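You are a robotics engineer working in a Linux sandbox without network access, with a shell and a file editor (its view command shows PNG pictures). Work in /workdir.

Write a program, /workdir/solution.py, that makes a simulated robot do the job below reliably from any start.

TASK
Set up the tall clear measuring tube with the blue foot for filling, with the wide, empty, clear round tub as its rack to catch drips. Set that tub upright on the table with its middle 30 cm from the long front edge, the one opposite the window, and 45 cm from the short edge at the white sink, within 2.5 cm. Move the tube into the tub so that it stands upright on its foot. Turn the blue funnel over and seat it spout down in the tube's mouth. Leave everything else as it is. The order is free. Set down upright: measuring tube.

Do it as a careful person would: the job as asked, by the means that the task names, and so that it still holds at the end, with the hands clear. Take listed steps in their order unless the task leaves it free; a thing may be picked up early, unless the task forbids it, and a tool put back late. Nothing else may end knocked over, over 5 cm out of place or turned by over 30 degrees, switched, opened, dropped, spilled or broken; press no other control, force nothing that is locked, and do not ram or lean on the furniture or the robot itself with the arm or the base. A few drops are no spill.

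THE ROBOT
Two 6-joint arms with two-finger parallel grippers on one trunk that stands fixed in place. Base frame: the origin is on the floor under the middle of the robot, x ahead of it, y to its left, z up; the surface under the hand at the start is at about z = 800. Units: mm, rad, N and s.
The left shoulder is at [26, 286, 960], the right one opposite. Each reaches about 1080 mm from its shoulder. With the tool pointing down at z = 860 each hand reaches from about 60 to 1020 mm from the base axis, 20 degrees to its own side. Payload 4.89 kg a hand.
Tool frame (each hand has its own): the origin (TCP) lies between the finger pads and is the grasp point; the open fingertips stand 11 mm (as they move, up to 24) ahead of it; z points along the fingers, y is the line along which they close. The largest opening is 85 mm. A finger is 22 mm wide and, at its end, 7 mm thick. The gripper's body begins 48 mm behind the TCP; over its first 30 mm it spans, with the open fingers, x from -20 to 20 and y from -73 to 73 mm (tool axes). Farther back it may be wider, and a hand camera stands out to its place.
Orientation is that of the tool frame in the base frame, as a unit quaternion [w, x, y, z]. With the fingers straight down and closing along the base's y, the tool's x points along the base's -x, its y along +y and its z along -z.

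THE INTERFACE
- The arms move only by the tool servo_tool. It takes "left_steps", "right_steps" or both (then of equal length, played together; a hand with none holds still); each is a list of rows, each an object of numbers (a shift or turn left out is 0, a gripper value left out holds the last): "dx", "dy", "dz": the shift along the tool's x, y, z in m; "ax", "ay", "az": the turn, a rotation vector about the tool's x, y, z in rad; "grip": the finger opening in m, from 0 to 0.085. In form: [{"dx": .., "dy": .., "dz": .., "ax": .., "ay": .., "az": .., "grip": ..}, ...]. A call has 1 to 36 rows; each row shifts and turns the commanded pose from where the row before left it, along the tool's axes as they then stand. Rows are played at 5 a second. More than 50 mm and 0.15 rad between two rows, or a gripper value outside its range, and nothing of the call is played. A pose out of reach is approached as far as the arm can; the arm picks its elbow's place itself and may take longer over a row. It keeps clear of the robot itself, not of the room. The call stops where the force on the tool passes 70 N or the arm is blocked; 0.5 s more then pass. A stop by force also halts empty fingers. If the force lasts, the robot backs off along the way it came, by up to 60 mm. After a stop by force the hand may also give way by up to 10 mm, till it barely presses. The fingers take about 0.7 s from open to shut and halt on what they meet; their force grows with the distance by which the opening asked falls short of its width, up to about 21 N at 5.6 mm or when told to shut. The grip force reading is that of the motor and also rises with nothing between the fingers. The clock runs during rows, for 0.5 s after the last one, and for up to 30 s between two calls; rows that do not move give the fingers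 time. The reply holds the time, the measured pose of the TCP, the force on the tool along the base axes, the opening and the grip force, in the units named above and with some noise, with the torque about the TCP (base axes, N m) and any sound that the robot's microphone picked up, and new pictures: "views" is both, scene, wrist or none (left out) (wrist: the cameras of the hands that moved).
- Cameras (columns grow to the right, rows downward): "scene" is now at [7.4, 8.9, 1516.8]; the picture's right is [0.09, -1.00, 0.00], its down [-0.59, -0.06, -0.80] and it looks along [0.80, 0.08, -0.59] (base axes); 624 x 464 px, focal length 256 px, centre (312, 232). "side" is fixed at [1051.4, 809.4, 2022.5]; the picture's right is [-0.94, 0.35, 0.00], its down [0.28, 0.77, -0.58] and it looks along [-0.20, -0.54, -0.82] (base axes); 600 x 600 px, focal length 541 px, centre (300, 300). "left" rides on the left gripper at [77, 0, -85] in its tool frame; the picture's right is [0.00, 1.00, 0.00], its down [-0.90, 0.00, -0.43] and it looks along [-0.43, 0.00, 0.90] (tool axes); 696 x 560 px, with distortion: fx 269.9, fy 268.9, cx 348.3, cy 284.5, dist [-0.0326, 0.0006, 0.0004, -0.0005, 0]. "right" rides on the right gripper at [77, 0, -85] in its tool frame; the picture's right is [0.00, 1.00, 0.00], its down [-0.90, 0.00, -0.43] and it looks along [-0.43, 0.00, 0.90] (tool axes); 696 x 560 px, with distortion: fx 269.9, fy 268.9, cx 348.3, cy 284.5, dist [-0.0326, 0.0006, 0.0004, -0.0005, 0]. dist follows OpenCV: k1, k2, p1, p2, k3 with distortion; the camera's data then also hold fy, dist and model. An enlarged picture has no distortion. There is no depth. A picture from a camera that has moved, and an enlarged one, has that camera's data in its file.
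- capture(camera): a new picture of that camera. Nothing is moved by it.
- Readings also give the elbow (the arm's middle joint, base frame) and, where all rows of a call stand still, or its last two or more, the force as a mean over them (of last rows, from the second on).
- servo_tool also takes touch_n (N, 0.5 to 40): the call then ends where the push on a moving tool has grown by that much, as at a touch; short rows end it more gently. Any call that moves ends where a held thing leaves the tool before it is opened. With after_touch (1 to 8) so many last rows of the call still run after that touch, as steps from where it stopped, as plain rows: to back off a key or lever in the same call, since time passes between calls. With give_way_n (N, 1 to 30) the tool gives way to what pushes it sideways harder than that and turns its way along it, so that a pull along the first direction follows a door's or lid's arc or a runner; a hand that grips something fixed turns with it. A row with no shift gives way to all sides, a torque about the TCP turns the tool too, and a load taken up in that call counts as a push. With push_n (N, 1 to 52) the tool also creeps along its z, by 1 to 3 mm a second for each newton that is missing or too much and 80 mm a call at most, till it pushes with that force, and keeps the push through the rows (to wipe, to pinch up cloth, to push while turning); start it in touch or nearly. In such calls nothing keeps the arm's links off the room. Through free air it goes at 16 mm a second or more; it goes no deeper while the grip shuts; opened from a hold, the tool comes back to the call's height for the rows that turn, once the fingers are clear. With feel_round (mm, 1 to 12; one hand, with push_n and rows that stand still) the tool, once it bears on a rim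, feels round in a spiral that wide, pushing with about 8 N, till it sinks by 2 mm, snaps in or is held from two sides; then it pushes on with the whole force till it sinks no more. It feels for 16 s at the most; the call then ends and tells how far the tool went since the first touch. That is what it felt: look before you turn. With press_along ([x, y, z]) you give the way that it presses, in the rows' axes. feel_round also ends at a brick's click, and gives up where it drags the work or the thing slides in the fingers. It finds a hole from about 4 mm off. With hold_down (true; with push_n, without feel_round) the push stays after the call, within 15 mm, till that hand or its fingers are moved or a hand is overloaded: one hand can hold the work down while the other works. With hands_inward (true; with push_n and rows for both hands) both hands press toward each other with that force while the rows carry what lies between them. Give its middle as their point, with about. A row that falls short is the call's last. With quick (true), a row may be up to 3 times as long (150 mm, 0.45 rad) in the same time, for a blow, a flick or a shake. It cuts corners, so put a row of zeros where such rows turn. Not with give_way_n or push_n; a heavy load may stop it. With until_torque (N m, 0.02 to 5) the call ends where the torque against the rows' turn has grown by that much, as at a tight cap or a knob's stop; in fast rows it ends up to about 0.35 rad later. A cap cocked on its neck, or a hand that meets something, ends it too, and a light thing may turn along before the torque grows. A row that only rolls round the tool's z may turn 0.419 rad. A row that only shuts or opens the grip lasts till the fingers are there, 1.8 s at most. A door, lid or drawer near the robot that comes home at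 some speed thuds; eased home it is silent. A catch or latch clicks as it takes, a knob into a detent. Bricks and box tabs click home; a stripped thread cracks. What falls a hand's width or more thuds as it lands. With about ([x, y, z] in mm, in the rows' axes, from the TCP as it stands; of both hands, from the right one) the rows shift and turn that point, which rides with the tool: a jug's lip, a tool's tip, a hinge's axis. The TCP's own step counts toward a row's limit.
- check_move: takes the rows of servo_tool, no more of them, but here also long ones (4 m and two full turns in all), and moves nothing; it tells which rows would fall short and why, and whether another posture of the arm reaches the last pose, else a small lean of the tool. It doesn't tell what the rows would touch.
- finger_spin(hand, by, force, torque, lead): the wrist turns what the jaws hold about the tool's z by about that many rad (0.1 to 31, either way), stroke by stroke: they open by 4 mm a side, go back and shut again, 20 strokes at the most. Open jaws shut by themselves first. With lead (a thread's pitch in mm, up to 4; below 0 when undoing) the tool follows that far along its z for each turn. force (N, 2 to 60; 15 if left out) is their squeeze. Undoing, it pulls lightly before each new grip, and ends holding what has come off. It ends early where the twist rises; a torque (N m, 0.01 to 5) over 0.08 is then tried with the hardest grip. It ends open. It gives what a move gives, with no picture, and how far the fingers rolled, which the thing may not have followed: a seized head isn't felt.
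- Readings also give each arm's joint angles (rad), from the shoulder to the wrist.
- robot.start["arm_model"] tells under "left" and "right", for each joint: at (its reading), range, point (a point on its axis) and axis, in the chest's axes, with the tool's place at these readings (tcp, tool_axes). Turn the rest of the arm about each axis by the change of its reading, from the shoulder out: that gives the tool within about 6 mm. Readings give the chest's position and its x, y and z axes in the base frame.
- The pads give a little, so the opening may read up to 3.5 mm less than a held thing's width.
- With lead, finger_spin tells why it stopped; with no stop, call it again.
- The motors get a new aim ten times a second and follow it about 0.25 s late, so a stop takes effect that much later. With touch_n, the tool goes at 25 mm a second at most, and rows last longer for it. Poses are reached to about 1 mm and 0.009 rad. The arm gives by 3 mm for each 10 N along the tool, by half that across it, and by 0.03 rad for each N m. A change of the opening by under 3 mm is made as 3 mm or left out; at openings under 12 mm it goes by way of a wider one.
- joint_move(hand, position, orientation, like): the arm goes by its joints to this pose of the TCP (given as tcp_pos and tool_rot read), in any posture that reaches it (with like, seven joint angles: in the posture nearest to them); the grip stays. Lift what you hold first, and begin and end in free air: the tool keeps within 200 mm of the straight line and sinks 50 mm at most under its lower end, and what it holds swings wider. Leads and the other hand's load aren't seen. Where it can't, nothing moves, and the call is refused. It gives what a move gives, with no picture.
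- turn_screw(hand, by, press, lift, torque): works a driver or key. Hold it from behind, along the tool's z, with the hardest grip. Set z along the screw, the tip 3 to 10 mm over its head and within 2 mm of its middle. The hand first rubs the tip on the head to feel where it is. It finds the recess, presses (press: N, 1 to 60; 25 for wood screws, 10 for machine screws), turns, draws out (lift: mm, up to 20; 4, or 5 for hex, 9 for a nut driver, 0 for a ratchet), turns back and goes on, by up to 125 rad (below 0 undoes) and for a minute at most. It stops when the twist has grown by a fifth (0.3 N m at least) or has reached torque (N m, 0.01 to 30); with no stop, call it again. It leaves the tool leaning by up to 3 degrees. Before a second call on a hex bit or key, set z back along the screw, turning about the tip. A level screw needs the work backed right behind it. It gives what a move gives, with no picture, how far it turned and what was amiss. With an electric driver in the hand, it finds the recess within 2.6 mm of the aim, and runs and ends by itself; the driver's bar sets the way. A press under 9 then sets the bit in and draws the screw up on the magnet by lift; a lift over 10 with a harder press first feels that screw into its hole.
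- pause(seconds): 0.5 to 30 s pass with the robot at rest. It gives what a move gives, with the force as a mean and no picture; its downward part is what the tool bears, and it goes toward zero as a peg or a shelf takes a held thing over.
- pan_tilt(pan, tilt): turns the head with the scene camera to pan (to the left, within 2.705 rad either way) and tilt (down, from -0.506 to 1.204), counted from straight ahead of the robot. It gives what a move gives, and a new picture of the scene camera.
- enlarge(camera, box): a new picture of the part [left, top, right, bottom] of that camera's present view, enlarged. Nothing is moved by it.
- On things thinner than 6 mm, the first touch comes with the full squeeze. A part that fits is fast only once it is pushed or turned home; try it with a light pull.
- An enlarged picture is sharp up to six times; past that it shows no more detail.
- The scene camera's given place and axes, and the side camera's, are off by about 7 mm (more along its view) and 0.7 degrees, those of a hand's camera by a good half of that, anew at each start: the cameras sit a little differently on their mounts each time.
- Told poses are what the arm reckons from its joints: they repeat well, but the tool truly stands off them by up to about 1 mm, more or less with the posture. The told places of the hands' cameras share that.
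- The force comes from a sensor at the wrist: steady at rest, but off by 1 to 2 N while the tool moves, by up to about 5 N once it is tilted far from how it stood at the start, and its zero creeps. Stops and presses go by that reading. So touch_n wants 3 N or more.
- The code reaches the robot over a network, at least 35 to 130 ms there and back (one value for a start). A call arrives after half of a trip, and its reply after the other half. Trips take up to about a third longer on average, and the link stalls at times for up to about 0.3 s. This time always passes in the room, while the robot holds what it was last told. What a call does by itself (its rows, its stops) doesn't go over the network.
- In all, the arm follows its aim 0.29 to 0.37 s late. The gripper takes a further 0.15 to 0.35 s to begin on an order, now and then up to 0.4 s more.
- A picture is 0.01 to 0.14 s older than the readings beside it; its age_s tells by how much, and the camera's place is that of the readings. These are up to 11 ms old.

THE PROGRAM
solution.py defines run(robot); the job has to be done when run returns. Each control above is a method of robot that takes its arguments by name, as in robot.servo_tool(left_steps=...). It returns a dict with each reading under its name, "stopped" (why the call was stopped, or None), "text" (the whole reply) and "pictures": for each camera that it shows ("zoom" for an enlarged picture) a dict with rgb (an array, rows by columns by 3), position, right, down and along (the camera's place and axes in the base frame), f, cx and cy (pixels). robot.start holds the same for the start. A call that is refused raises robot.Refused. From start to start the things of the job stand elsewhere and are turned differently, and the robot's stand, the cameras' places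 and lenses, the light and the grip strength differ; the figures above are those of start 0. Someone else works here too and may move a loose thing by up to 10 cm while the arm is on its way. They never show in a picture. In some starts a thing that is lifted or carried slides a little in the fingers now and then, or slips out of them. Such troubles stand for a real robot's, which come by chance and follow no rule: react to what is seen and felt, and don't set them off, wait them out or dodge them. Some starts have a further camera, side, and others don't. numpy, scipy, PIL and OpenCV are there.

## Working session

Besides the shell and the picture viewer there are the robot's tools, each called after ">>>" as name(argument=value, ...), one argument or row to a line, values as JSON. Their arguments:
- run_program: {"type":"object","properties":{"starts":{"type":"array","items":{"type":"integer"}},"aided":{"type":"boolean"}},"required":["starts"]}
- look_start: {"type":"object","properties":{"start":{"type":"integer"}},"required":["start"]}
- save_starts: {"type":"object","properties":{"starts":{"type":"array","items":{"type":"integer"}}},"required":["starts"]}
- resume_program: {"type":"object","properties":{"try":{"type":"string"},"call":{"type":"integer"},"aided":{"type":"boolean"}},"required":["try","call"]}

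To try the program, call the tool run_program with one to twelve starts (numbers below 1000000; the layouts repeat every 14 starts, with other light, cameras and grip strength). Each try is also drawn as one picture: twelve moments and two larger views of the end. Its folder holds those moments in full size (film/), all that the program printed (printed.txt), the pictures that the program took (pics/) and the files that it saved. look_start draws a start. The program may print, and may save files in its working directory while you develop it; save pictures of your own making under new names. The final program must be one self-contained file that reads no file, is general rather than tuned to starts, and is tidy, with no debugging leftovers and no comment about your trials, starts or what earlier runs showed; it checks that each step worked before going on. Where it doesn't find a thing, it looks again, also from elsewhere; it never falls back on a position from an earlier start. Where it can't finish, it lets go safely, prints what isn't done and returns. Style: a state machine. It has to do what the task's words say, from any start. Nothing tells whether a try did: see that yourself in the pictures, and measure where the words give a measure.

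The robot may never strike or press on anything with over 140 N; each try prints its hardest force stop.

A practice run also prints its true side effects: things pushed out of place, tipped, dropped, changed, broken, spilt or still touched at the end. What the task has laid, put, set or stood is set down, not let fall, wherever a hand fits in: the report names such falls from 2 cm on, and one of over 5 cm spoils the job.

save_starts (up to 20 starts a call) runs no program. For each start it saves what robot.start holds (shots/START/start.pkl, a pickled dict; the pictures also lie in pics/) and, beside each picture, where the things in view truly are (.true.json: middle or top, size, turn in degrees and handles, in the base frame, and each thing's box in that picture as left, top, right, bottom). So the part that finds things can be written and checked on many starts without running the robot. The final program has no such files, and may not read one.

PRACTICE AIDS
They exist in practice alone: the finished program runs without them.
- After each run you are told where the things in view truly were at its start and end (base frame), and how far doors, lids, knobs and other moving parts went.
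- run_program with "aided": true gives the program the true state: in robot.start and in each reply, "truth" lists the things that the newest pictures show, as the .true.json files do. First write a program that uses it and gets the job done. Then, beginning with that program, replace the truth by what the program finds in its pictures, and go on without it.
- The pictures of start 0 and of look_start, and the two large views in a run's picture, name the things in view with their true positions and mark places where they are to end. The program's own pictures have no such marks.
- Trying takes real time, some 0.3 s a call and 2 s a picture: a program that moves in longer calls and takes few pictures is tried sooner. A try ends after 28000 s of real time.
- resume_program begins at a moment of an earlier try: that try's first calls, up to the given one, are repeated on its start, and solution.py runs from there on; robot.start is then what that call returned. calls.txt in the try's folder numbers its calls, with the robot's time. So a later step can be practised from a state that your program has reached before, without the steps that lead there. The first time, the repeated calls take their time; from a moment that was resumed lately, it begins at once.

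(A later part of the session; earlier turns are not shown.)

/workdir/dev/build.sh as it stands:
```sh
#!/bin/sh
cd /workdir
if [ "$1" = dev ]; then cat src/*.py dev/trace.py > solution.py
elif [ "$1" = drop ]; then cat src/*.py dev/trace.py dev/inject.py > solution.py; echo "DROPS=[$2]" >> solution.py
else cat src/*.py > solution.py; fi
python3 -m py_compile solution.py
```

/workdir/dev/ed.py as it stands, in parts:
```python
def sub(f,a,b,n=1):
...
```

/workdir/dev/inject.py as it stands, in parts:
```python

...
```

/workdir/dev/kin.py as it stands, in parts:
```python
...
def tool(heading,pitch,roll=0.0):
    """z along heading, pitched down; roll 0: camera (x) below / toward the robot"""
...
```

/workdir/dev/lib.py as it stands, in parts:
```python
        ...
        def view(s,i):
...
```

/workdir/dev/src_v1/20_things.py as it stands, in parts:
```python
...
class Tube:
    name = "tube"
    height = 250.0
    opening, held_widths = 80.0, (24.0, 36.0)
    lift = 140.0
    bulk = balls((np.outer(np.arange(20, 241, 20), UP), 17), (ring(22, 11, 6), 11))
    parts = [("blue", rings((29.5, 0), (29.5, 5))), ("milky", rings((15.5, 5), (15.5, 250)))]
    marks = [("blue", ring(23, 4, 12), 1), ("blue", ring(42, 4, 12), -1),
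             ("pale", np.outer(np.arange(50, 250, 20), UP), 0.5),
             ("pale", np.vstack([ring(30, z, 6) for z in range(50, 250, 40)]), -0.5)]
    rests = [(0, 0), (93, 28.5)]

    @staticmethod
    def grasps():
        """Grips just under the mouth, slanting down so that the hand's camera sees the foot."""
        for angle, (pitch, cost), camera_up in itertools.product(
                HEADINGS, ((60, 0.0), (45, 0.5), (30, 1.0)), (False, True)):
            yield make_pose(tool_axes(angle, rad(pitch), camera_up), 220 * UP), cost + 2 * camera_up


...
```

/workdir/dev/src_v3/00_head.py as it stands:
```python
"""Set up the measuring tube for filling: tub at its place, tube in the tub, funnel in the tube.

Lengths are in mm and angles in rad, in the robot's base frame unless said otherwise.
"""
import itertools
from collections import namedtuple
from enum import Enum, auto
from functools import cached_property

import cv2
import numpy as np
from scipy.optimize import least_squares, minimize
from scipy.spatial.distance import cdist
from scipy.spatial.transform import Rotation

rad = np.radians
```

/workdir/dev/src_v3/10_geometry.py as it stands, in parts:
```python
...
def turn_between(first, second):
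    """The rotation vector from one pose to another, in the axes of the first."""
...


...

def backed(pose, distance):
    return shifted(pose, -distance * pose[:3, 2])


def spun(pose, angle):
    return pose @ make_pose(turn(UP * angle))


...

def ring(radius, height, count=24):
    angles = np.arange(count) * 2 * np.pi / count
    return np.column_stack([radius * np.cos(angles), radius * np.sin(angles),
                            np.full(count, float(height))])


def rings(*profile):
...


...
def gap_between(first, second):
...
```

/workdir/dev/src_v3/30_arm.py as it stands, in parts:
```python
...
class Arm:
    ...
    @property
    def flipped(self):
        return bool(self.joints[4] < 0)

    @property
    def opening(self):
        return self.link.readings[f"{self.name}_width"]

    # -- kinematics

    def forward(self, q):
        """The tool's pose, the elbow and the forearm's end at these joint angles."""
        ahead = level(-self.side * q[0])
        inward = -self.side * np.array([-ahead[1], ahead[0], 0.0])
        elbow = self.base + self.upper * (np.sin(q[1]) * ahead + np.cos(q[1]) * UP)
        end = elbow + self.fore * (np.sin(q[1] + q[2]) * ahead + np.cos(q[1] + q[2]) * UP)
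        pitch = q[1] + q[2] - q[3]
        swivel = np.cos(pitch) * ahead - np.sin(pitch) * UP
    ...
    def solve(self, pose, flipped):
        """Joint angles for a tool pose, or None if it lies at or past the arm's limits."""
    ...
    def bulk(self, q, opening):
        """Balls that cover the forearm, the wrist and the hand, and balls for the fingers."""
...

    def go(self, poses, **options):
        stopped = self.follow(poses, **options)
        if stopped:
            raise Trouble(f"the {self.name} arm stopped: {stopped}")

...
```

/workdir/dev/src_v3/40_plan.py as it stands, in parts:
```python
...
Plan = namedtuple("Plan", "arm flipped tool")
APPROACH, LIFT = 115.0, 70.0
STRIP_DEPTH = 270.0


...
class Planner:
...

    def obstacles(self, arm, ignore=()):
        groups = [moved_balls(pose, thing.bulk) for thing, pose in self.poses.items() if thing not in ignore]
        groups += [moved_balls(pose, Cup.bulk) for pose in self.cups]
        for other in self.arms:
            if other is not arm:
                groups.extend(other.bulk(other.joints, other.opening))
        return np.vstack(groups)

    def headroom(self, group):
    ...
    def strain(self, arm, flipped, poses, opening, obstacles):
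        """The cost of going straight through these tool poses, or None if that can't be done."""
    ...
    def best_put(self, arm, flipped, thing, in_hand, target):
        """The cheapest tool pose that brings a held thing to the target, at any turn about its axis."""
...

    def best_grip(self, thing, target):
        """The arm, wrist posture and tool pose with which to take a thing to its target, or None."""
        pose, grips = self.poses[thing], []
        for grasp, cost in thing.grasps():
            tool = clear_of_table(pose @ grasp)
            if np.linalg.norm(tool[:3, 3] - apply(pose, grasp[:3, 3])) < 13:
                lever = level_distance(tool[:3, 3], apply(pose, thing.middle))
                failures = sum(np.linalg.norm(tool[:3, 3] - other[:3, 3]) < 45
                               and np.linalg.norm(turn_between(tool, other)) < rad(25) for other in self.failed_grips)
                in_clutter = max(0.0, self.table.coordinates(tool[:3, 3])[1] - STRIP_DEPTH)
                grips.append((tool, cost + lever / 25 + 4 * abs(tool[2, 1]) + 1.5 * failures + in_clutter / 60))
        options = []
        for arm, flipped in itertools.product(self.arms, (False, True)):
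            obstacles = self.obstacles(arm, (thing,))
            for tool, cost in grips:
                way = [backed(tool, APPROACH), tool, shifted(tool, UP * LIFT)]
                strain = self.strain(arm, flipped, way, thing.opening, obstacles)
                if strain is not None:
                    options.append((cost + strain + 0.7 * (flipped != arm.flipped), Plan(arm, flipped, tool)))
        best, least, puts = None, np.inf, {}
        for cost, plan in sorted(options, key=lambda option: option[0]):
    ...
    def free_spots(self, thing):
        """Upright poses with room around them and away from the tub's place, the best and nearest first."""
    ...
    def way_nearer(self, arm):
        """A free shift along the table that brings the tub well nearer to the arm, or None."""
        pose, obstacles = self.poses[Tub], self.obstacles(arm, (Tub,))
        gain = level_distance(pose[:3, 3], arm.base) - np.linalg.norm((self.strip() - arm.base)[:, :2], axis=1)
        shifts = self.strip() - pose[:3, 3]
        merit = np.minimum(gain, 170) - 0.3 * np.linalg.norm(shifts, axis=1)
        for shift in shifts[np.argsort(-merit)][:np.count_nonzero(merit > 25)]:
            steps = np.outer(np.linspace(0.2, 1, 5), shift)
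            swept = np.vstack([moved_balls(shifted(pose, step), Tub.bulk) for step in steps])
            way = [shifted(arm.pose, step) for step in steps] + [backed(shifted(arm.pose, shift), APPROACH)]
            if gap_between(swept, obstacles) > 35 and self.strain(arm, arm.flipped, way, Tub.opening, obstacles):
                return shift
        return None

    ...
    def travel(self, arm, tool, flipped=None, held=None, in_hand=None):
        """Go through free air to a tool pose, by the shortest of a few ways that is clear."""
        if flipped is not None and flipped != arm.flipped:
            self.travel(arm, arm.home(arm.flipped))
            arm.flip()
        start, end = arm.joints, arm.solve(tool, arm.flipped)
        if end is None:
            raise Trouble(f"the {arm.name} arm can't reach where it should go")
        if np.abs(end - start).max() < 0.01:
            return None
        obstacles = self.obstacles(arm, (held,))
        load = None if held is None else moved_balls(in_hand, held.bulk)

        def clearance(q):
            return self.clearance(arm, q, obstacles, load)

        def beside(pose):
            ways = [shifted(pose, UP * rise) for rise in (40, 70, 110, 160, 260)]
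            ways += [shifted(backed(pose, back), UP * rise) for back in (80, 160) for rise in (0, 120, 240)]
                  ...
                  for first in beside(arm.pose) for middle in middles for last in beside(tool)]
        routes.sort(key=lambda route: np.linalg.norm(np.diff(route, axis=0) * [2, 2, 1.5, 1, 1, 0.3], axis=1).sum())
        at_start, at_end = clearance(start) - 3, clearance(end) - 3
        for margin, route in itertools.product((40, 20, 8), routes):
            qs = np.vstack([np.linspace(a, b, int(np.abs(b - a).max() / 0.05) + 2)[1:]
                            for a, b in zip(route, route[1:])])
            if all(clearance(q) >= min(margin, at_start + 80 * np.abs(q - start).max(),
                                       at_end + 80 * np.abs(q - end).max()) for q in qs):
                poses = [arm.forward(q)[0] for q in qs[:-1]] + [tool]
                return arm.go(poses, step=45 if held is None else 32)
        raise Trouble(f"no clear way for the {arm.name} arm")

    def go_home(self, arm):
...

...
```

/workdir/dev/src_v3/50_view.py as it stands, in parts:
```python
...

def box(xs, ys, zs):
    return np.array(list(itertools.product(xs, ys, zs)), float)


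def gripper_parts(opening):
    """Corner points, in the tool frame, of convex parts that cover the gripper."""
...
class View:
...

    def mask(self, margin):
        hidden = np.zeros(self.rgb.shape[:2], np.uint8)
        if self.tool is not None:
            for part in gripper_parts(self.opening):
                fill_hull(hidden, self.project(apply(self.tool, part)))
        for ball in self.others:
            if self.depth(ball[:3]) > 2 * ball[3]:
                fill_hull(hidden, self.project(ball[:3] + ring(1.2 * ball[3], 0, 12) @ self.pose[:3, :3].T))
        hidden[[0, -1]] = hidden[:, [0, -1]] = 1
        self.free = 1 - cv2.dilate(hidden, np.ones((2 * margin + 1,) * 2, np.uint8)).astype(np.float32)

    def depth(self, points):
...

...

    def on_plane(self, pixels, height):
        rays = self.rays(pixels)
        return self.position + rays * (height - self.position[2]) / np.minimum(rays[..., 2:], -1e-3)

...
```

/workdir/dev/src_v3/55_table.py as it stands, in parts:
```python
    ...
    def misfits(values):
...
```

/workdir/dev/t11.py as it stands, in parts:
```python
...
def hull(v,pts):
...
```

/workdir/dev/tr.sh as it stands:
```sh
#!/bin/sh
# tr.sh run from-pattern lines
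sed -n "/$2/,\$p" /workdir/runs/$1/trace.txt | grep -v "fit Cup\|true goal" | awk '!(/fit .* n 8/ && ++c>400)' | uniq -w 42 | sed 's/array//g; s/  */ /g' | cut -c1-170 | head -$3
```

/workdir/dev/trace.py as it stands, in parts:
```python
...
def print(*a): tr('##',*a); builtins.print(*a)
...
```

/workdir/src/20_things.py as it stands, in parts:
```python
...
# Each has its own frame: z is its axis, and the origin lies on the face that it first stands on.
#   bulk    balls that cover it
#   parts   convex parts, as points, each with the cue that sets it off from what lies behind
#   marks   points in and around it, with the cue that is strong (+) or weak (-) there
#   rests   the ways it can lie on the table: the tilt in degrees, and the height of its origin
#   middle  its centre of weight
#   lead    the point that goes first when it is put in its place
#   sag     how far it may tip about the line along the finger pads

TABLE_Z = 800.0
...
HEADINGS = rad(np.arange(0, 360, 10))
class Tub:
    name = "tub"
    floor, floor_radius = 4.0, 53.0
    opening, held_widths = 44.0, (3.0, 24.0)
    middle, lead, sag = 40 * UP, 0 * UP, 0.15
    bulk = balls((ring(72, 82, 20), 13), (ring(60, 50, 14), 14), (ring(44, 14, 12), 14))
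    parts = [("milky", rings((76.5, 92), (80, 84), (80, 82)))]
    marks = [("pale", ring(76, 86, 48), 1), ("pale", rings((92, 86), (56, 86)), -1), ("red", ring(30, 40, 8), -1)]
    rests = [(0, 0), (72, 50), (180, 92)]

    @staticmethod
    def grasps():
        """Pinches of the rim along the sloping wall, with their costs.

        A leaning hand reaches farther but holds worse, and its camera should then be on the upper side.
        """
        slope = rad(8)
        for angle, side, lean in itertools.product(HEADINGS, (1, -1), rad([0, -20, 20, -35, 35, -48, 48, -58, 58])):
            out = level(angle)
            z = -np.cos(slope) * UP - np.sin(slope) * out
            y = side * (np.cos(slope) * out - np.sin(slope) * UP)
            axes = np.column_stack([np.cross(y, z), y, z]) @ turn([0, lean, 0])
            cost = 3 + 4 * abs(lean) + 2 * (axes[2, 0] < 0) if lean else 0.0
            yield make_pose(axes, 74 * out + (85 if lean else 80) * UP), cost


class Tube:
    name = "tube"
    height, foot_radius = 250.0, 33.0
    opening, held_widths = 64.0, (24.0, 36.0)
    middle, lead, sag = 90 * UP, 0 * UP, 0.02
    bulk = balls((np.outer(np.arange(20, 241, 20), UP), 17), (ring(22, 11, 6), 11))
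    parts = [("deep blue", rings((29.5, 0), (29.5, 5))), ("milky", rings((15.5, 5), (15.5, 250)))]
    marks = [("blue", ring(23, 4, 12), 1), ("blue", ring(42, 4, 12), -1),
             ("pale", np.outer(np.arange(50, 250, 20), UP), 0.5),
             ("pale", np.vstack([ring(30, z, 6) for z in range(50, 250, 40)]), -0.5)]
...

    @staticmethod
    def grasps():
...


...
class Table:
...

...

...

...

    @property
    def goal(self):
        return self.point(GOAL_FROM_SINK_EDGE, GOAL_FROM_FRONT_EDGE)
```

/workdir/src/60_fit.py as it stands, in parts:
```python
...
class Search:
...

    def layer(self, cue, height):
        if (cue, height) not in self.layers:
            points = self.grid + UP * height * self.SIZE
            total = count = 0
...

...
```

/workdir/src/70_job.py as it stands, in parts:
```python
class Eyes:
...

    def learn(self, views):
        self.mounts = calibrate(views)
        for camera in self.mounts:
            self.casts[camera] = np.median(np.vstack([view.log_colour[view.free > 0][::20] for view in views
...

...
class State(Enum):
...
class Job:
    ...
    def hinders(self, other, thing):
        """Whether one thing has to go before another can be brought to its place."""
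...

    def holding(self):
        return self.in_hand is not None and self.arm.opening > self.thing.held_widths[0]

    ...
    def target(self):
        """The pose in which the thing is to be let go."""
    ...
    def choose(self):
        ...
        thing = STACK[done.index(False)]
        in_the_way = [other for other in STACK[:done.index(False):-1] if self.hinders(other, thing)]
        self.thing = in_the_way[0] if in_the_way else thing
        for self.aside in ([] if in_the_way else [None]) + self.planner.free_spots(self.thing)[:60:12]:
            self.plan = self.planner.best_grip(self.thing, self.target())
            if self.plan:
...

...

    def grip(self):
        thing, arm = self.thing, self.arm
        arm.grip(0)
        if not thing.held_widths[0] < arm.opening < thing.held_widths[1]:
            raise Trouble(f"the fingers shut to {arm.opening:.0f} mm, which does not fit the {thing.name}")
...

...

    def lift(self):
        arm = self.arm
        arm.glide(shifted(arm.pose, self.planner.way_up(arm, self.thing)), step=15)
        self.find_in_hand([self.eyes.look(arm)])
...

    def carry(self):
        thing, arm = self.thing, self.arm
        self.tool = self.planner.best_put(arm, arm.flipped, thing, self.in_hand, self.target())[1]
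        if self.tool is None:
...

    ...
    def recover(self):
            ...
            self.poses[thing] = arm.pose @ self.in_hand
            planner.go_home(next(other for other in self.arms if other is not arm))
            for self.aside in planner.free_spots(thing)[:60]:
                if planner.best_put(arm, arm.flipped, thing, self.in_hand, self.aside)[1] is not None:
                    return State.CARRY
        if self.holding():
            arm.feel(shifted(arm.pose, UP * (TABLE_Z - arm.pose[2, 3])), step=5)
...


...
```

```bash
cd /workdir && cat > dev/t30.py <<'E'
import glob,re,numpy as np
for f in sorted(glob.glob('runs/*/trace.txt')):
    last={}; st=None
    for l in open(f):
        if not l.startswith((' ','#')): st=l.split()[0]
        m=re.match(r'\s+truth (\w+) \[(.*?)\]',l)
        if m:
            p=np.array(eval(m[2])); n=m[1]
            if n in last and not st.endswith('_'+n) and np.linalg.norm((p-last[n])[:2])>8:
                print(f.split('/')[1],st,n,last[n],(p-last[n]))
            last[n]=p
E
python3 dev/t30.py; dev/tr.sh 015_start25 approach_tub 12; cat runs/015_start25/calls.txt | sed -n 18,36p | cut -c1-200
```

```text
014_start15 carry_tube tub [811. -87. 846.] [-2. 17.  0.]
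015_start25 approach_tub funnel [823. 235. 862.] [-19. -70.   0.]
016_start30 lift_funnel tub [813. -88. 846.] [ 13. -10.   1.]
016_start30 lift_funnel tube [812. -87. 929.] [ 14. -11.   1.]
016_start30 carry_funnel tub [826. -98. 847.] [ 8. -5. -1.]
016_start30 carry_funnel tube [826. -98. 930.] [ 9. -6. -1.]
016_start33 carry_tube tub [ 776. -124.  846.] [105.  65.   0.]
approach_tub call 20 t 35.1 None
 fit Tub pic 8 n 1 q 1.00 seen 121 pos [1065.2 417.2 800. ] d [-0.8 -0.5 0. ] tilt 0.0
 fit Tub pic 9 n 1 q 1.00 seen 100 pos [1063.7 417.7 800. ] d [-2.3 -0. 0. ] tilt 0.0
 fit Tub pic 10 n 1 q 1.00 seen 94 pos [1063.6 417.8 800. ] d [-0.1 0.1 0. ] tilt 0.0
 fit Tub pic 11 n 1 q 1.00 seen 85 pos [1063.3 418.2 800. ] d [-0.3 0.5 0. ] tilt 0.0
 fit Tub pic 12 n 1 q 0.92 seen 74 pos [1063.6 418.2 800. ] d [-0.1 0.5 0. ] tilt 0.0
grip_tub call 31 t 60.0 ('left', False, 44.4)
 truth tub [1064.0, 420.0, 852.0] yaw 69.0 tilt 5 [798.0, 905.0]
slide_tub call 32 t 62.0 ('left', False, 6.4)
 truth tub [942.0, 339.0, 851.0] yaw 71.0 tilt 7 [796.0, 907.0]
 truth tub [941.0, 341.0, 846.0] yaw 75.0 tilt 0 [800.0, 892.0]
inspect_tub call 35 t 69.8 ('left', False, 44.1)
18 32.3 s servo_tool
19 32.4 s capture
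20 35.1 s servo_tool
21 47.9 s servo_tool
22 48.0 s capture
23 50.0 s servo_tool
24 55.1 s servo_tool
25 55.1 s capture
26 56.9 s servo_tool
27 56.9 s capture
28 58.4 s servo_tool
29 58.5 s capture
30 60.0 s servo_tool
31 60.0 s capture
32 62.0 s servo_tool
33 65.7 s servo_tool
34 67.5 s servo_tool
35 69.8 s servo_tool
36 74.2 s servo_tool
```

```bash
cd /workdir && dev/tr.sh 014_start15 lift_tube 26; echo; dev/tr.sh 015_start25 inspect_tub 30
```

```text
lift_tube call 62 t 103.1 ('right', False, 29.9)
 truth tube [519.0, -121.0, 995.0] yaw 46.0 tilt 0 [870.0, 1120.0]
 held Tube pic 25 n 1 q 0.92 seen 123 lead [ 520.9 -119.6 867.3] d [ 1.8 0.8 -2.4] turn 0.5
carry_tube call 64 t 105.2 ('right', False, 29.9)
 truth tube [811.0, -86.0, 1065.0] yaw 40.0 tilt 0 [940.0, 1190.0]
aim_tube call 65 t 109.0 ('right', False, 29.9)
 truth tube [811.0, -87.0, 1065.0] yaw 40.0 tilt 0 [940.0, 1190.0]
 truth tube [811.0, -86.0, 1065.0] yaw 40.0 tilt 0 [940.0, 1190.0]
 held Tube pic 27 n 2 q 0.65 seen 231 lead [812.4 -85.6 938.6] d [ 0.6 0.8 -1.2] turn 0.2
 fit Tub pic 27 n 1 q 0.87 seen 121 pos [810.3 -84.7 800. ] d [-0.2 0.3 0. ] tilt 0.0
 truth tube [810.0, -85.0, 950.0] yaw 40.0 tilt 0 [825.0, 1075.0]
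 held Tube pic 29 n 2 q 0.69 seen 224 lead [810. -82.8 826.5] d [0.3 0.6 1.9] turn 0.1
 fit Tub pic 29 n 1 q 0.93 seen 121 pos [810.3 -84.7 800. ] d [-0.3 0.3 0. ] tilt 0.0
 truth tube [810.0, -86.0, 949.0] yaw 40.0 tilt 0 [824.0, 1074.0]
put_tube call 72 t 117.2 ('right', False, 29.9)
 stopped: stopped in row 14 (right hand): the force on the tool changed by as much as was asked; the commanded pose now lies on the row's line, as far along as the tool g
 truth tube [810.0, -86.0, 929.0] yaw 40.0 tilt 0 [804.0, 1054.0]
inspect_tube call 75 t 124.9 ('right', False, 80.2)
 fit Tub pic 31 n 2 q 0.94 seen 241 pos [810.5 -85.1 800. ] d [ 0. -0. 0.] tilt 0.0
 fit Tube pic 31 n 2 q 0.60 seen 274 pos [810.8 -84.7 804. ] d [0.3 0.4 0. ] tilt 0.0
 poses [('tub', ([810.5, -85.1, 800. ]), 0), ('tube', ([810.8, -84.7, 804. ]), 0), ('funnel', ([675. , 49.1, 800. ]), 0)] goal [812.1 -86.8 800. ] cups 1
choose_tube call 80 t 133.2 None
approach_funnel call 80 t 133.2 None
 fit Funnel pic 32 n 1 q 0.95 seen 117 pos [675.6 48.6 800. ] d [ 0.6 -0.5 0. ] tilt 0.0
 fit Funnel pic 33 n 1 q 0.96 seen 165 pos [674.1 49.5 800. ] d [-0.9 0.4 0. ] tilt 0.0
 truth funnel [615.0, -5.0, 862.0] yaw 40.0 tilt 0 [800.0, 925.0]

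inspect_tub call 35 t 69.8 ('left', False, 44.1)
 fit Tub pic 14 n 2 q 0.97 seen 234 pos [938.2 340.3 800. ] d [0.4 5.6 0. ] tilt 0.0
 poses [('tub', ([938.2, 340.3, 800. ]), 0), ('tube', ([673.5, 4.6, 800. ]), 0), ('funnel', ([814. , 241.1, 800. ]), 0)] goal [845.9 -54.2 800. ] cups 1
choose_tub call 41 t 86.5 None
approach_tub call 41 t 86.5 None
 fit Tub pic 15 n 1 q 1.00 seen 121 pos [938.8 340.4 800. ] d [0.6 0.1 0. ] tilt 0.0
 fit Tub pic 16 n 1 q 1.00 seen 109 pos [938.3 341.2 800. ] d [0.1 0.9 0. ] tilt 0.0
 truth funnel [804.0, 165.0, 862.0] yaw -43.0 tilt 0 [800.0, 925.0]
 fit Tub pic 17 n 1 q 1.00 seen 100 pos [938.5 341.1 800. ] d [ 0.2 -0.1 0. ] tilt 0.0
 fit Tub pic 18 n 1 q 0.88 seen 100 pos [938.7 341. 800. ] d [ 0.5 -0.2 0. ] tilt 0.0
 fit Tub pic 19 n 1 q 0.90 seen 77 pos [938.6 341.1 800. ] d [ 0.3 -0.1 0. ] tilt 0.0
grip_tub call 52 t 99.8 ('left', False, 44.1)
 truth tub [935.0, 340.0, 846.0] yaw 75.0 tilt 0 [800.0, 893.0]
lift_tub call 53 t 101.8 ('left', False, 6.1)
 truth tub [934.0, 339.0, 915.0] yaw 74.0 tilt 1 [867.0, 962.0]
 held Tub pic 20 n 1 q 0.85 seen 69 lead [939.9 340.9 865. ] d [ 2.4 0. -3.9] turn 2.4
carry_tub call 55 t 103.9 ('left', False, 6.1)
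 truth tub [844.0, -51.0, 906.0] yaw -7.0 tilt 1 [859.0, 953.0]
aim_tub call 56 t 107.9 ('left', False, 6.1)
 truth tub [845.0, -51.0, 905.0] yaw -7.0 tilt 1 [858.0, 953.0]
 held Tub pic 22 n 2 q 0.91 seen 154 lead [846.2 -56.6 856.2] d [-1.1 -2.2 -3.5] turn 2.0
 truth tub [843.0, -51.0, 866.0] yaw -7.0 tilt 1 [819.0, 913.0]
 held Tub pic 24 n 2 q 0.97 seen 155 lead [844.5 -56.8 816.9] d [-1.1 -2.2 -3.5] turn 2.1
 truth tub [844.0, -50.0, 865.0] yaw -7.0 tilt 1 [817.0, 913.0]
put_tub call 63 t 114.0 ('left', False, 6.1)
 stopped: stopped in row 14 (left hand): the force on the tool changed by as much as was asked; the commanded pose now lies on the row's line, as far along as the tool go
 truth tub [844.0, -51.0, 846.0] yaw -7.0 tilt 0 [800.0, 893.0]
inspect_tub call 66 t 121.4 ('left', False, 44.1)
 fit Tub pic 26 n 2 q 0.97 seen 242 pos [841.9 -51.6 800. ] d [-4.1 2.6 0. ] tilt 0.0
 poses [('tub', ([841.9, -51.6, 800. ]), 0), ('tube', ([673.5, 4.6, 800. ]), 0), ('funnel', ([814. , 241.1, 800. ]), 0)] goal [845.9 -54.2 800. ] cups 1
```

```bash
cd /workdir && grep -v "fit Cup\|true goal" runs/014_start15/trace.txt | sed -n '/approach_funnel/,$p' | uniq -w 42 | sed 's/array//g; s/  */ /g' | cut -c1-190 | head -70
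```

```text
approach_funnel call 80 t 133.2 None
 fit Funnel pic 32 n 1 q 0.95 seen 117 pos [675.6 48.6 800. ] d [ 0.6 -0.5 0. ] tilt 0.0
 fit Funnel pic 33 n 1 q 0.96 seen 165 pos [674.1 49.5 800. ] d [-0.9 0.4 0. ] tilt 0.0
 truth funnel [615.0, -5.0, 862.0] yaw 40.0 tilt 0 [800.0, 925.0]
 fit Funnel pic 34 n 1 q 0.12 seen 165 pos [663.6 33.7 800. ] d [-10.5 -15.8 0. ] tilt 0.0
## approach: the funnel is not seen where it should be
recover_funnel call 87 t 145.1 ('left', False, 64.9)
survey_funnel call 91 t 153.0 None
 fit Tub pic 42 n 8 q 0.93 seen 615 pos [811.2 -85.3 800. ] d [-0.9 1.5 0. ] tilt 0.0
 fit Tub pic 42 n 8 q 0.93 seen 279 pos [1337.5 638.2 800. ] d [ 8.1 11.5 0. ] tilt 0.0
 fit Tub pic 42 n 8 q 0.93 seen 614 pos [811.2 -85.3 800. ] d [-0. -0. 0.] tilt 0.0
 fit Tub pic 42 n 8 q 0.93 seen 278 pos [1337.6 638.4 800. ] d [0.2 0.2 0. ] tilt 0.0
 fit Tube pic 42 n 8 q 0.67 seen 686 pos [810.8 -84.4 800. ] d [-4.9 -1.2 0. ] tilt 0.0
 fit Tube pic 42 n 8 q 0.68 seen 683 pos [810.8 -84.4 800. ] d [-0.1 -0. 0. ] tilt 0.0
 fit Funnel pic 42 n 8 q 0.95 seen 495 pos [607. -8.8 800. ] d [-3.8 -3.7 0. ] tilt 0.0
 fit Funnel pic 42 n 8 q 0.95 seen 496 pos [607. -8.9 800. ] d [-0. -0. 0.] tilt 0.0
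 fit Funnel pic 42 n 8 q 0.96 seen 496 pos [606.9 -8.9 800. ] d [7.7 5.4 0. ] tilt 0.0
 fit Funnel pic 42 n 8 q 0.92 seen 496 pos [608.1 -6.9 800. ] d [-13.3 -22.2 0. ] tilt 0.0
 poses [('tub', ([1337.6, 638.4, 800. ]), 0), ('tube', ([810.8, -84.4, 800. ]), 0), ('funnel', ([606.9, -8.9, 800. ]), 0)] goal [812.1 -86.8 800. ] cups 1
choose_funnel call 110 t 190.1 None
approach_tube call 110 t 190.1 None
 fit Tube pic 43 n 1 q 0.51 seen 141 pos [814. -86.9 800. ] d [ 3.3 -2.5 0. ] tilt 0.0
 fit Tube pic 44 n 1 q 0.57 seen 153 pos [811.1 -85.3 800. ] d [ 0.3 -0.9 0. ] tilt 0.0
 fit Tube pic 45 n 1 q 0.55 seen 161 pos [811.5 -85.3 800. ] d [0.4 0.1 0. ] tilt 0.0
 fit Tube pic 46 n 1 q 0.55 seen 169 pos [811.7 -85.2 800. ] d [0.6 0.1 0. ] tilt 0.0
 fit Tube pic 47 n 1 q 0.58 seen 161 pos [811.7 -84.9 800. ] d [0.6 0.4 0. ] tilt 0.0
grip_tube call 121 t 205.7 ('left', False, 80.9)
 truth tube [811.0, -85.0, 929.0] yaw 40.0 tilt 1 [804.0, 1055.0]
lift_tube call 122 t 208.1 ('left', False, 32.0)
 truth tube [811.0, -85.0, 999.0] yaw 40.0 tilt 1 [873.0, 1125.0]
 held Tube pic 48 n 1 q 0.66 seen 123 lead [811.9 -84.6 871.9] d [0.6 0.9 2.4] turn 0.1
carry_tube call 124 t 210.2 ('left', False, 32.0)
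 truth tub [809.0, -70.0, 846.0] yaw 165.0 tilt 0 [800.0, 892.0]
 truth tube [777.0, 148.0, 1065.0] yaw 63.0 tilt 1 [940.0, 1191.0]
aim_tube call 125 t 213.3 ('left', False, 32.0)
 truth tube [777.0, 148.0, 1065.0] yaw 63.0 tilt 1 [939.0, 1191.0]
 held Tube pic 50 n 2 q 0.89 seen 229 lead [776.3 148.9 940.2] d [0. 1.5 4.4] turn 0.2
 truth tube [778.0, 147.0, 950.0] yaw 63.0 tilt 1 [824.0, 1075.0]
 held Tube pic 52 n 2 q 0.91 seen 226 lead [778. 148.5 823.7] d [-0.5 1.3 3.5] turn 0.4
 truth tube [776.0, 147.0, 949.0] yaw 63.0 tilt 1 [823.0, 1074.0]
put_tube call 132 t 221.2 ('left', False, 32.0)
 stopped: stopped in row 15 (left hand): the force on the tool changed by as much as was asked; the commanded pose now lies on the row's line, as far along as the tool got [-1.2, -2.3, 2.4] 
 truth tube [777.0, 147.0, 926.0] yaw 63.0 tilt 1 [800.0, 1051.0]
 truth tube [776.0, 144.0, 925.0] yaw 63.0 tilt 0 [800.0, 1050.0]
inspect_tube call 135 t 229.2 ('left', False, 80.2)
 fit Tube pic 54 n 2 q 0.87 seen 273 pos [776. 146. 800.] d [-1.1 -0.6 0. ] tilt 0.0
 poses [('tub', ([1337.6, 638.4, 800. ]), 0), ('tube', ([776., 146., 800.]), 0), ('funnel', ([606.9, -8.9, 800. ]), 0)] goal [812.1 -86.8 800. ] cups 1
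choose_tube call 140 t 237.8 None
approach_tub call 140 t 237.8 None
## approach: no hand can take the tub where it lies
recover_tub call 140 t 237.8 None
survey_tub call 141 t 240.1 None
 fit Tub pic 62 n 8 q 0.97 seen 803 pos [808.5 -67.9 800. ] d [-0.2 1.1 0. ] tilt 0.0
 fit Tub pic 62 n 8 q 0.96 seen 161 pos [1337.7 638.5 800. ] d [4.8 8.3 0. ] tilt 0.0
 fit Tub pic 62 n 8 q 0.97 seen 803 pos [808.5 -67.9 800. ] d [0. 0. 0.] tilt 0.0
 fit Tub pic 62 n 8 q 0.96 seen 160 pos [1337.9 638.8 800. ] d [0.2 0.3 0. ] tilt 0.0
 fit Tube pic 62 n 8 q 0.97 seen 814 pos [776.8 145.8 800. ] d [ 3.2 -4.4 0. ] tilt 0.0
 fit Funnel pic 62 n 8 q 0.95 seen 584 pos [607.1 -9.3 800. ] d [-3.6 -4.2 0. ] tilt 0.0
 fit Funnel pic 62 n 8 q 0.83 seen 578 pos [605.6 -12.2 800. ] d [16.2 28.3 0. ] tilt 0.0
 fit Funnel pic 62 n 8 q 0.95 seen 588 pos [607.2 -9.3 800. ] d [0. 0. 0.] tilt 0.0
 fit Funnel pic 62 n 8 q 0.95 seen 587 pos [607.1 -9.4 800. ] d [1.5 2.8 0. ] tilt 0.0
 poses [('tub', ([808.5, -67.9, 800. ]), 0), ('tube', ([776.9, 145.6, 800. ]), 0), ('funnel', ([607.2, -9.3, 800. ]), 0)] goal [812.1 -86.8 800. ] cups 1
choose_tub call 160 t 273.9 None
approach_tub call 160 t 273.9 None
 fit Tub pic 63 n 1 q 1.00 seen 121 pos [808.2 -68.6 800. ] d [-0.3 -0.6 0. ] tilt 0.0
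 fit Tub pic 64 n 1 q 1.00 seen 109 pos [808.5 -68.4 800. ] d [ 0. -0.5 0. ] tilt 0.0
 fit Tub pic 65 n 1 q 0.95 seen 100 pos [808.6 -68.3 800. ] d [0.1 0.1 0. ] tilt 0.0
 fit Tub pic 66 n 1 q 0.94 seen 99 pos [808.9 -68.4 800. ] d [0.4 0. 0. ] tilt 0.0
 fit Tub pic 67 n 1 q 0.93 seen 84 pos [808.9 -68.5 800. ] d [ 0.4 -0.1 0. ] tilt 0.0
grip_tub call 171 t 290.4 ('right', False, 44.5)
```

```bash
cd /workdir && awk 'length>115{print FILENAME":"FNR": "length": "$0}' src/*.py; dev/build.sh; python3 -m pyflakes solution.py 2>&1 | head; python3 - <<'E'
import ast,re
s=open('/workdir/solution.py').read(); t=ast.parse(s)
names=set()
for n in ast.walk(t):
    if isinstance(n,(ast.FunctionDef,ast.ClassDef)): names.add(n.name)
    if isinstance(n,ast.Name) and isinstance(n.ctx,ast.Store): names.add(n.id)
    if isinstance(n,ast.Attribute) and isinstance(n.ctx,ast.Store): names.add(n.attr)
    if isinstance(n,ast.arg): names.add(n.arg)
print([n for n in names if len(re.findall(r'\b'+n+r'\b',s))<2])
E
```

```text
src/20_things.py:35: 116:         for angle, side, lean in itertools.product(HEADINGS, (1, -1), rad([0, -20, 20, -35, 35, -48, 48, -58, 58])):
src/20_things.py:73: 116:     parts = [("deep blue", rings((57, 0), (57, 4.5), (8.5, 69.5))), ("deep blue", rings((8.5, 69.5), (5.5, 123.5)))]
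src/40_plan.py:91: 118:                                and np.linalg.norm(turn_between(tool, other)) < rad(25) for other in self.failed_grips)
src/40_plan.py:196: 116:         routes.sort(key=lambda route: np.linalg.norm(np.diff(route, axis=0) * [2, 2, 1.5, 1, 1, 0.3], axis=1).sum())
src/55_table.py:33: 118:             shift = np.linalg.solve(bend, [(s[1, 2] - s[1, 0]) / 2, (s[2, 1] - s[0, 1]) / 2]) + [x - reach, y - reach]
src/55_table.py:50: 122:         return np.vstack([np.einsum("nij,nj->ni", weights, (a.on_plane(in_a, TABLE_Z) - b.on_plane(in_b, TABLE_Z))[:, :2])
src/55_table.py:66: 116:             values = least_squares(lambda v: np.append(misfits(v), 0.3 * v), values, loss="cauchy", f_scale=scale).x
src/60_fit.py:23: 118:         nearness = np.column_stack([1 - part, part]) / np.column_stack([view.depth(hull[i]), view.depth(hull[i + 1])])
src/60_fit.py:143: 117:                     score += np.roll(self.layer(cue, max(up, 0)), (-along, -inward), (0, 1)) * (weight / len(points))
src/70_job.py:12: 120:         others = [group for other in self.arms if other is not arm for group in other.bulk(other.joints, other.opening)]
src/70_job.py:52: 118:     "left": [(660, 80, 1200, -45, 80), (860, 260, 1170, 10, 75), (870, 370, 1150, -60, 65), (720, 150, 1150, 40, 70)],
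src/70_job.py:53: 121:     "right": [(470, -200, 1200, 45, 85), (560, -20, 1170, -30, 75), (560, -400, 1150, 70, 65), (630, -90, 1150, 20, 65)]}
python3.13: No module named pyflakes
['foot_radius', 'inspect', 'carry', 'choose', 'recover', 'approach']
```

```bash
cd /workdir && python3 - <<'E'
exec(open('dev/ed.py').read())
sub('src/00_head.py','''Lengths are in mm and angles in rad, in the robot's base frame unless said otherwise.
"""''','''The hands' cameras survey the table. The three things are then moved one at a time:

    SURVEY -> CHOOSE -> APPROACH -> GRIP -> LIFT -> CARRY -> AIM -> PUT or SEAT -> INSPECT -> CHOOSE ...

A tub that is too far off to be lifted safely is first drawn nearer (SLIDE). A step that fails its
check leads to RECOVER, which frees the hand and has the table surveyed again.

Lengths are in mm and angles in rad, in the robot's base frame unless said otherwise.
"""''')
# geometry
sub('src/50_view.py','''def box(xs, ys, zs):
    return np.array(list(itertools.product(xs, ys, zs)), float)


''','')
sub('src/10_geometry.py','''def ring(radius''','''def box(xs, ys, zs):
    return np.array(list(itertools.product(xs, ys, zs)), float)


def ring(radius''')
sub('src/10_geometry.py','''def backed(pose, distance):
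''','''def backed(pose, distance):
    """The pose, drawn back along its own z."""
''')
sub('src/10_geometry.py','''def spun(pose, angle):
''','''def spun(pose, angle):
    """The pose, turned about its own z."""
''')
# things
sub('src/20_things.py','''#   bulk    balls that cover it
#   parts   convex parts, as points, each with the cue that sets it off from what lies behind
#   marks   points in and around it, with the cue that is strong (+) or weak (-) there
#   rests   the ways it can lie on the table: the tilt in degrees, and the height of its origin
#   middle  its centre of weight
#   lead    the point that goes first when it is put in its place
#   sag     how far it may tip about the line along the finger pads
''','''#   opening      how wide the fingers are as they come around it
#   held_widths  the least and the greatest opening at which they really hold it
#   middle       its centre of weight
#   lead         the point that goes first when it is put in its place
#   sag          how far it may tip about the line along the finger pads
#   bulk         balls that cover it
#   parts        convex parts, as points, each with the cue that sets it off from what lies behind
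#   marks        points in and around it, with the cue that is strong (+) or weak (-) there
#   rests        the ways it can lie on the table: the tilt in degrees, and the height of its origin
''')
sub('src/20_things.py','''        slope = rad(8)
        for angle, side, lean in itertools.product(HEADINGS, (1, -1), rad([0, -20, 20, -35, 35, -48, 48, -58, 58])):
''','''        slope, leans = rad(8), rad([0, -20, 20, -35, 35, -48, 48, -58, 58])
        for angle, side, lean in itertools.product(HEADINGS, (1, -1), leans):
''')
sub('src/20_things.py','height, foot_radius = 250.0, 33.0','height = 250.0')
sub('src/20_things.py','''(8.5, 69.5))), ("deep blue", rings((8.5''','''(8.5, 69.5))),
             ("deep blue", rings((8.5''')
sub('src/20_things.py','''    marks = [("pale", ring(76, 86, 48), 1), ("pale", rings((92, 86), (56, 86)), -1), ("red", ring(30, 40, 8), -1)]
''','''    marks = [("pale", ring(76, 86, 48), 1), ("pale", rings((92, 86), (56, 86)), -1),
             ("red", ring(30, 40, 8), -1)]
''')
# arm
sub('src/30_arm.py','''    # -- kinematics
''','''    @property
    def present_bulk(self):
        return np.vstack(self.bulk(self.joints, self.opening))

    # -- kinematics
''')
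sub('src/30_arm.py','''    def go(self, poses, **options):
''','''    def go(self, poses, **options):
        """Follow a way that has to be played to its end."""
''')
# plan
sub('src/40_plan.py','''        for other in self.arms:
            if other is not arm:
                groups.extend(other.bulk(other.joints, other.opening))
        return np.vstack(groups)
''','''        return np.vstack(groups + [other.present_bulk for other in self.arms if other is not arm])
''')
sub('src/40_plan.py','''                failures = sum(np.linalg.norm(tool[:3, 3] - other[:3, 3]) < 45
                               and np.linalg.norm(turn_between(tool, other)) < rad(25) for other in self.failed_grips)
''','''                failures = sum(np.linalg.norm(tool[:3, 3] - other[:3, 3]) < 45
                               and np.linalg.norm(turn_between(tool, other)) < rad(25)
                               for other in self.failed_grips)
''')
sub('src/40_plan.py','''    def best_grip(self, thing, target):
        """The arm, wrist posture and tool pose with which to take a thing to its target, or None."""
        pose, grips = self.poses[thing], []
        for grasp''','''    def grips(self, thing):
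        """The tool poses that could hold a thing as it lies now, with their costs."""
        pose = self.poses[thing]
        for grasp''')
sub('src/40_plan.py','''                grips.append((tool, cost + lever / 25 + 4 * abs(tool[2, 1]) + 1.5 * failures + in_clutter / 60))
        options = []
''','''                yield tool, cost + lever / 25 + 4 * abs(tool[2, 1]) + 1.5 * failures + in_clutter / 60

    def best_grip(self, thing, target):
        """The arm, wrist posture and tool pose with which to take a thing to its target, or None."""
        pose, grips, options = self.poses[thing], list(self.grips(thing)), []
''')
sub('src/40_plan.py','''            if gap_between(swept, obstacles) > 35 and self.strain(arm, arm.flipped, way, Tub.opening, obstacles):
''','''            if (gap_between(swept, obstacles) > 35
                    and self.strain(arm, arm.flipped, way, Tub.opening, obstacles) is not None):
''')
sub('src/40_plan.py','''        routes.sort(key=lambda route: np.linalg.norm(np.diff(route, axis=0) * [2, 2, 1.5, 1, 1, 0.3], axis=1).sum())
''','''        routes.sort(key=lambda route: np.linalg.norm(np.diff(route, axis=0) * JOINT_WEIGHTS, axis=1).sum())
''')
sub('src/40_plan.py','''APPROACH, LIFT = 115.0, 70.0
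STRIP_DEPTH = 270.0
''','''APPROACH = 115.0        # the straight way of the hand toward and away from a grip
LIFT = 70.0             # the first rise of a gripped thing
STRIP_DEPTH = 270.0     # farther than this from the front edge stand things that are no part of the job
JOINT_WEIGHTS = np.array([2, 2, 1.5, 1, 1, 0.3])
''')
sub('src/40_plan.py','''        if np.abs(end - start).max() < 0.01:
            return None
''','''        if np.abs(end - start).max() < 0.01:
            return
''')
sub('src/40_plan.py','''                poses = [arm.forward(q)[0] for q in qs[:-1]] + [tool]
                return arm.go(poses, step=45 if held is None else 32)
''','''                arm.go([arm.forward(q)[0] for q in qs[:-1]] + [tool], step=45 if held is None else 32)
                return
''')
sub('src/40_plan.py','''    def obstacles(self, arm, ignore=()):
''','''    def obstacles(self, arm, ignore=()):
        """Balls that cover the known things and the other arm."""
''')
# table
sub('src/55_table.py','''            shift = np.linalg.solve(bend, [(s[1, 2] - s[1, 0]) / 2, (s[2, 1] - s[0, 1]) / 2]) + [x - reach, y - reach]
''','''            slope = [(s[1, 2] - s[1, 0]) / 2, (s[2, 1] - s[0, 1]) / 2]
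            shift = np.linalg.solve(bend, slope) + [x - reach, y - reach]
''')
sub('src/55_table.py','''        return np.vstack([np.einsum("nij,nj->ni", weights, (a.on_plane(in_a, TABLE_Z) - b.on_plane(in_b, TABLE_Z))[:, :2])
                          for a, b, in_a, in_b, weights in pairs])
''','''        gaps = [np.einsum("nij,nj->ni", weights, (a.on_table(in_a) - b.on_table(in_b))[:, :2]).ravel()
                for a, b, in_a, in_b, weights in pairs]
        return np.concatenate(gaps + [0.3 * values])
''')
sub('src/55_table.py','least_squares(lambda v: np.append(misfits(v), 0.3 * v), values,','least_squares(misfits, values,')
sub('src/50_view.py','''    def on_plane(self, pixels, height):
        rays = self.rays(pixels)
        return self.position + rays * (height - self.position[2])''','''    def on_table(self, pixels):
        rays = self.rays(pixels)
        return self.position + rays * (TABLE_Z - self.position[2])''')
sub('src/50_view.py','''    def mask(self, margin):
''','''    def mask(self, margin):
        """Mark what the own gripper and the other arm leave free, with a margin in pixels."""
''')
# fit
sub('src/60_fit.py','''        nearness = np.column_stack([1 - part, part]) / np.column_stack([view.depth(hull[i]), view.depth(hull[i + 1])])
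''','''        nearness = np.column_stack([(1 - part) / view.depth(hull[i]), part / view.depth(hull[i + 1])])
''')
sub('src/60_fit.py','''                    score += np.roll(self.layer(cue, max(up, 0)), (-along, -inward), (0, 1)) * (weight / len(points))
''','''                    cells = np.roll(self.layer(cue, max(up, 0)), (-along, -inward), (0, 1))
                    score += cells * (weight / len(points))
''')
sub('src/60_fit.py','''    def layer(self, cue, height):
''','''    def layer(self, cue, height):
        """The cells of one cue, so many cells over the table."""
''')
# job
sub('src/70_job.py','''        others = [group for other in self.arms if other is not arm for group in other.bulk(other.joints, other.opening)]
''','''        others = [other.present_bulk for other in self.arms if other is not arm]
''')
sub('src/70_job.py','''    "left": [(660, 80, 1200, -45, 80), (860, 260, 1170, 10, 75), (870, 370, 1150, -60, 65), (720, 150, 1150, 40, 70)],
    "right": [(470, -200, 1200, 45, 85), (560, -20, 1170, -30, 75), (560, -400, 1150, 70, 65), (630, -90, 1150, 20, 65)]}
STACK = [Tub, Tube, Funnel]
FOUND, STILL_THERE = 0.6, 0.45
''','''    "left": [(660, 80, 1200, -45, 80), (860, 260, 1170, 10, 75),
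             (870, 370, 1150, -60, 65), (720, 150, 1150, 40, 70)],
    "right": [(470, -200, 1200, 45, 85), (560, -20, 1170, -30, 75),
              (560, -400, 1150, 70, 65), (630, -90, 1150, 20, 65)]}
STACK = [Tub, Tube, Funnel]
FOUND, STILL_THERE = 0.6, 0.45      # the least quality of a fit: to find a thing, and to know it again
''')
sub('src/70_job.py','''    def learn(self, views):
''','''    def learn(self, views):
        """Work out the mounts and the casts from overlapping views of the table."""
''')
sub('src/70_job.py','''    def holding(self):
''','''    def other_arm(self):
        return next(arm for arm in self.arms if arm is not self.arm)

    def holding(self):
''')
sub('src/70_job.py','''        thing, arm = self.thing, self.arm
        watcher = next(other for other in self.arms if other is not arm)
''','''        thing, arm, watcher = self.thing, self.arm, self.other_arm()
''')
sub('src/70_job.py','planner.go_home(next(other for other in self.arms if other is not arm))','planner.go_home(self.other_arm())')
sub('src/70_job.py','''    def grip(self):
''','''    def grip(self):
        """Shut the fingers, and check that their opening fits the thing."""
''')
sub('src/70_job.py','''    def lift(self):
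''','''    def lift(self):
        """Raise the thing a little, and see how it sits in the hand."""
''')
sub('src/70_job.py','''    def carry(self):
''','''    def carry(self):
        """Bring the thing over its target. The funnel is turned over on the way."""
''')
sub('src/70_job.py','''        in_the_way = [other for other in STACK[:done.index(False):-1] if self.hinders(other, thing)]
        self.thing = in_the_way[0] if in_the_way else thing
        for self.aside in ([] if in_the_way else [None]) + self.planner.free_spots(self.thing)[:60:12]:
            self.plan''','''        in_the_way = [other for other in STACK[:STACK.index(thing):-1] if self.hinders(other, thing)]
        self.thing = in_the_way[0] if in_the_way else thing
        for spot in ([] if in_the_way else [None]) + self.planner.free_spots(self.thing)[:60:12]:
            self.aside = spot
            self.plan''')
sub('src/70_job.py','''            for self.aside in planner.free_spots(thing)[:60]:
                if planner.best_put(arm, arm.flipped, thing, self.in_hand, self.aside)[1] is not None:
                    return State.CARRY
''','''            for spot in planner.free_spots(thing)[:60]:
                if planner.best_put(arm, arm.flipped, thing, self.in_hand, spot)[1] is not None:
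                    self.aside = spot
                    return State.CARRY
''')
E
grep -n "on_plane\|foot_radius" dev/lib.py dev/trace.py dev/sim.py src/*.py; awk 'length>115{print FILENAME":"FNR": "length": "$0}' src/*.py; dev/build.sh; timeout 500 python3 dev/sim.py | cut -c1-220
```

```text
0 ['grip:lu p82 c-0', 'grip:lu p45 c-45', 'grip:lu p8 c82']  tub in77..300 z70 len363 tube in182..300 z148 len415 funnel in80..348 z397 len687 [] Done: th 3
1 ['grip:lu p82 c-0', 'grip:lu p45 c-45', 'grip:lu p8 c82']  tub in117..300 z70 len344 tube in114..300 z152 len460 funnel in105..341 z397 len658 [] Done: th 3
2 ['grip:lu p82 c-0', 'grip:lu p45 c-45', 'grip:lu p8 c82']  tub in169..300 z144 len529 tube in108..300 z151 len549 funnel in104..352 z397 len683 [] Done: th 3
3 ['grip:lu p82 c-0', 'grip:lu p45 c-45', 'grip:lu p8 c82']  tub in75..300 z144 len662 tube in114..300 z150 len505 funnel in105..346 z397 len659 [] Done: th 3
4 ['grip:lu p82 c-0', 'grip:lu p45 c-45', 'grip:lu p8 c82']  tub in50..300 z104 len494 tube in66..300 z153 len562 funnel in106..358 z427 len681 [] Done: th 3
5 ['grip:lu p82 c-0', 'grip:lu p45 c-45', 'grip:lu p8 c82']  tub in101..300 z143 len534 tube in217..300 z147 len439 funnel in106..348 z397 len662 [] Done: th 3
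6 ['grip:lu p82 c-0', 'grip:lu p45 c-45', 'grip:lu p8 c82']  tub in188..300 z144 len440 tube in197..300 z147 len497 funnel in57..355 z427 len735 [] Done: th 3
7 ['grip:lu p54 c35', 'slide', 'grip:lu p82 c-0', 'grip:ru p45 c-45', 'grip:lf p20 c70']  tub in90..300 z224 len766 tube in185..300 z144 len502 funnel in151..300 z362 len525 [] Done: th 4
8 ['grip:lu p82 c-0', 'grip:ru p45 c-45', 'grip:lu p8 c82']  tub in165..300 z144 len582 tube in140..300 z150 len372 funnel in61..350 z397 len699 [] Done: th 3
9 ['grip:lu p82 c-0', 'grip:lu p45 c-45', 'grip:lu p8 c82']  tub in92..300 z105 len469 tube in246..300 z146 len429 funnel in58..352 z427 len723 [] Done: th 3
10 ['grip:ru p82 c-0', 'grip:lu p45 c-45', 'grip:lu p8 c82']  tub in267..300 z70 len152 tube in171..300 z178 len394 funnel in68..361 z427 len756 [] Done: th 3
11 ['grip:lu p54 c35', 'slide', 'grip:lu p82 c-0', 'grip:lu p45 c-45', 'grip:lf p8 c82']  tub in90..300 z143 len716 tube in133..300 z167 len388 funnel in76..300 z397 len582 [] Done: th 3
12 ['grip:lu p82 c-0', 'grip:lu p45 c-45', 'grip:lu p8 c82']  tub in155..300 z145 len549 tube in191..300 z148 len497 funnel in70..341 z397 len645 [] Done: th 3
13 ['grip:lu p82 c0', 'grip:lu p45 c-45', 'grip:lu p8 c82']  tub in135..300 z144 len562 tube in161..300 z148 len439 funnel in109..361 z427 len735 [] Done: th 3
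```

```bash
cd /workdir && dev/build.sh && grep -c "truth" solution.py
```

```text
0
```

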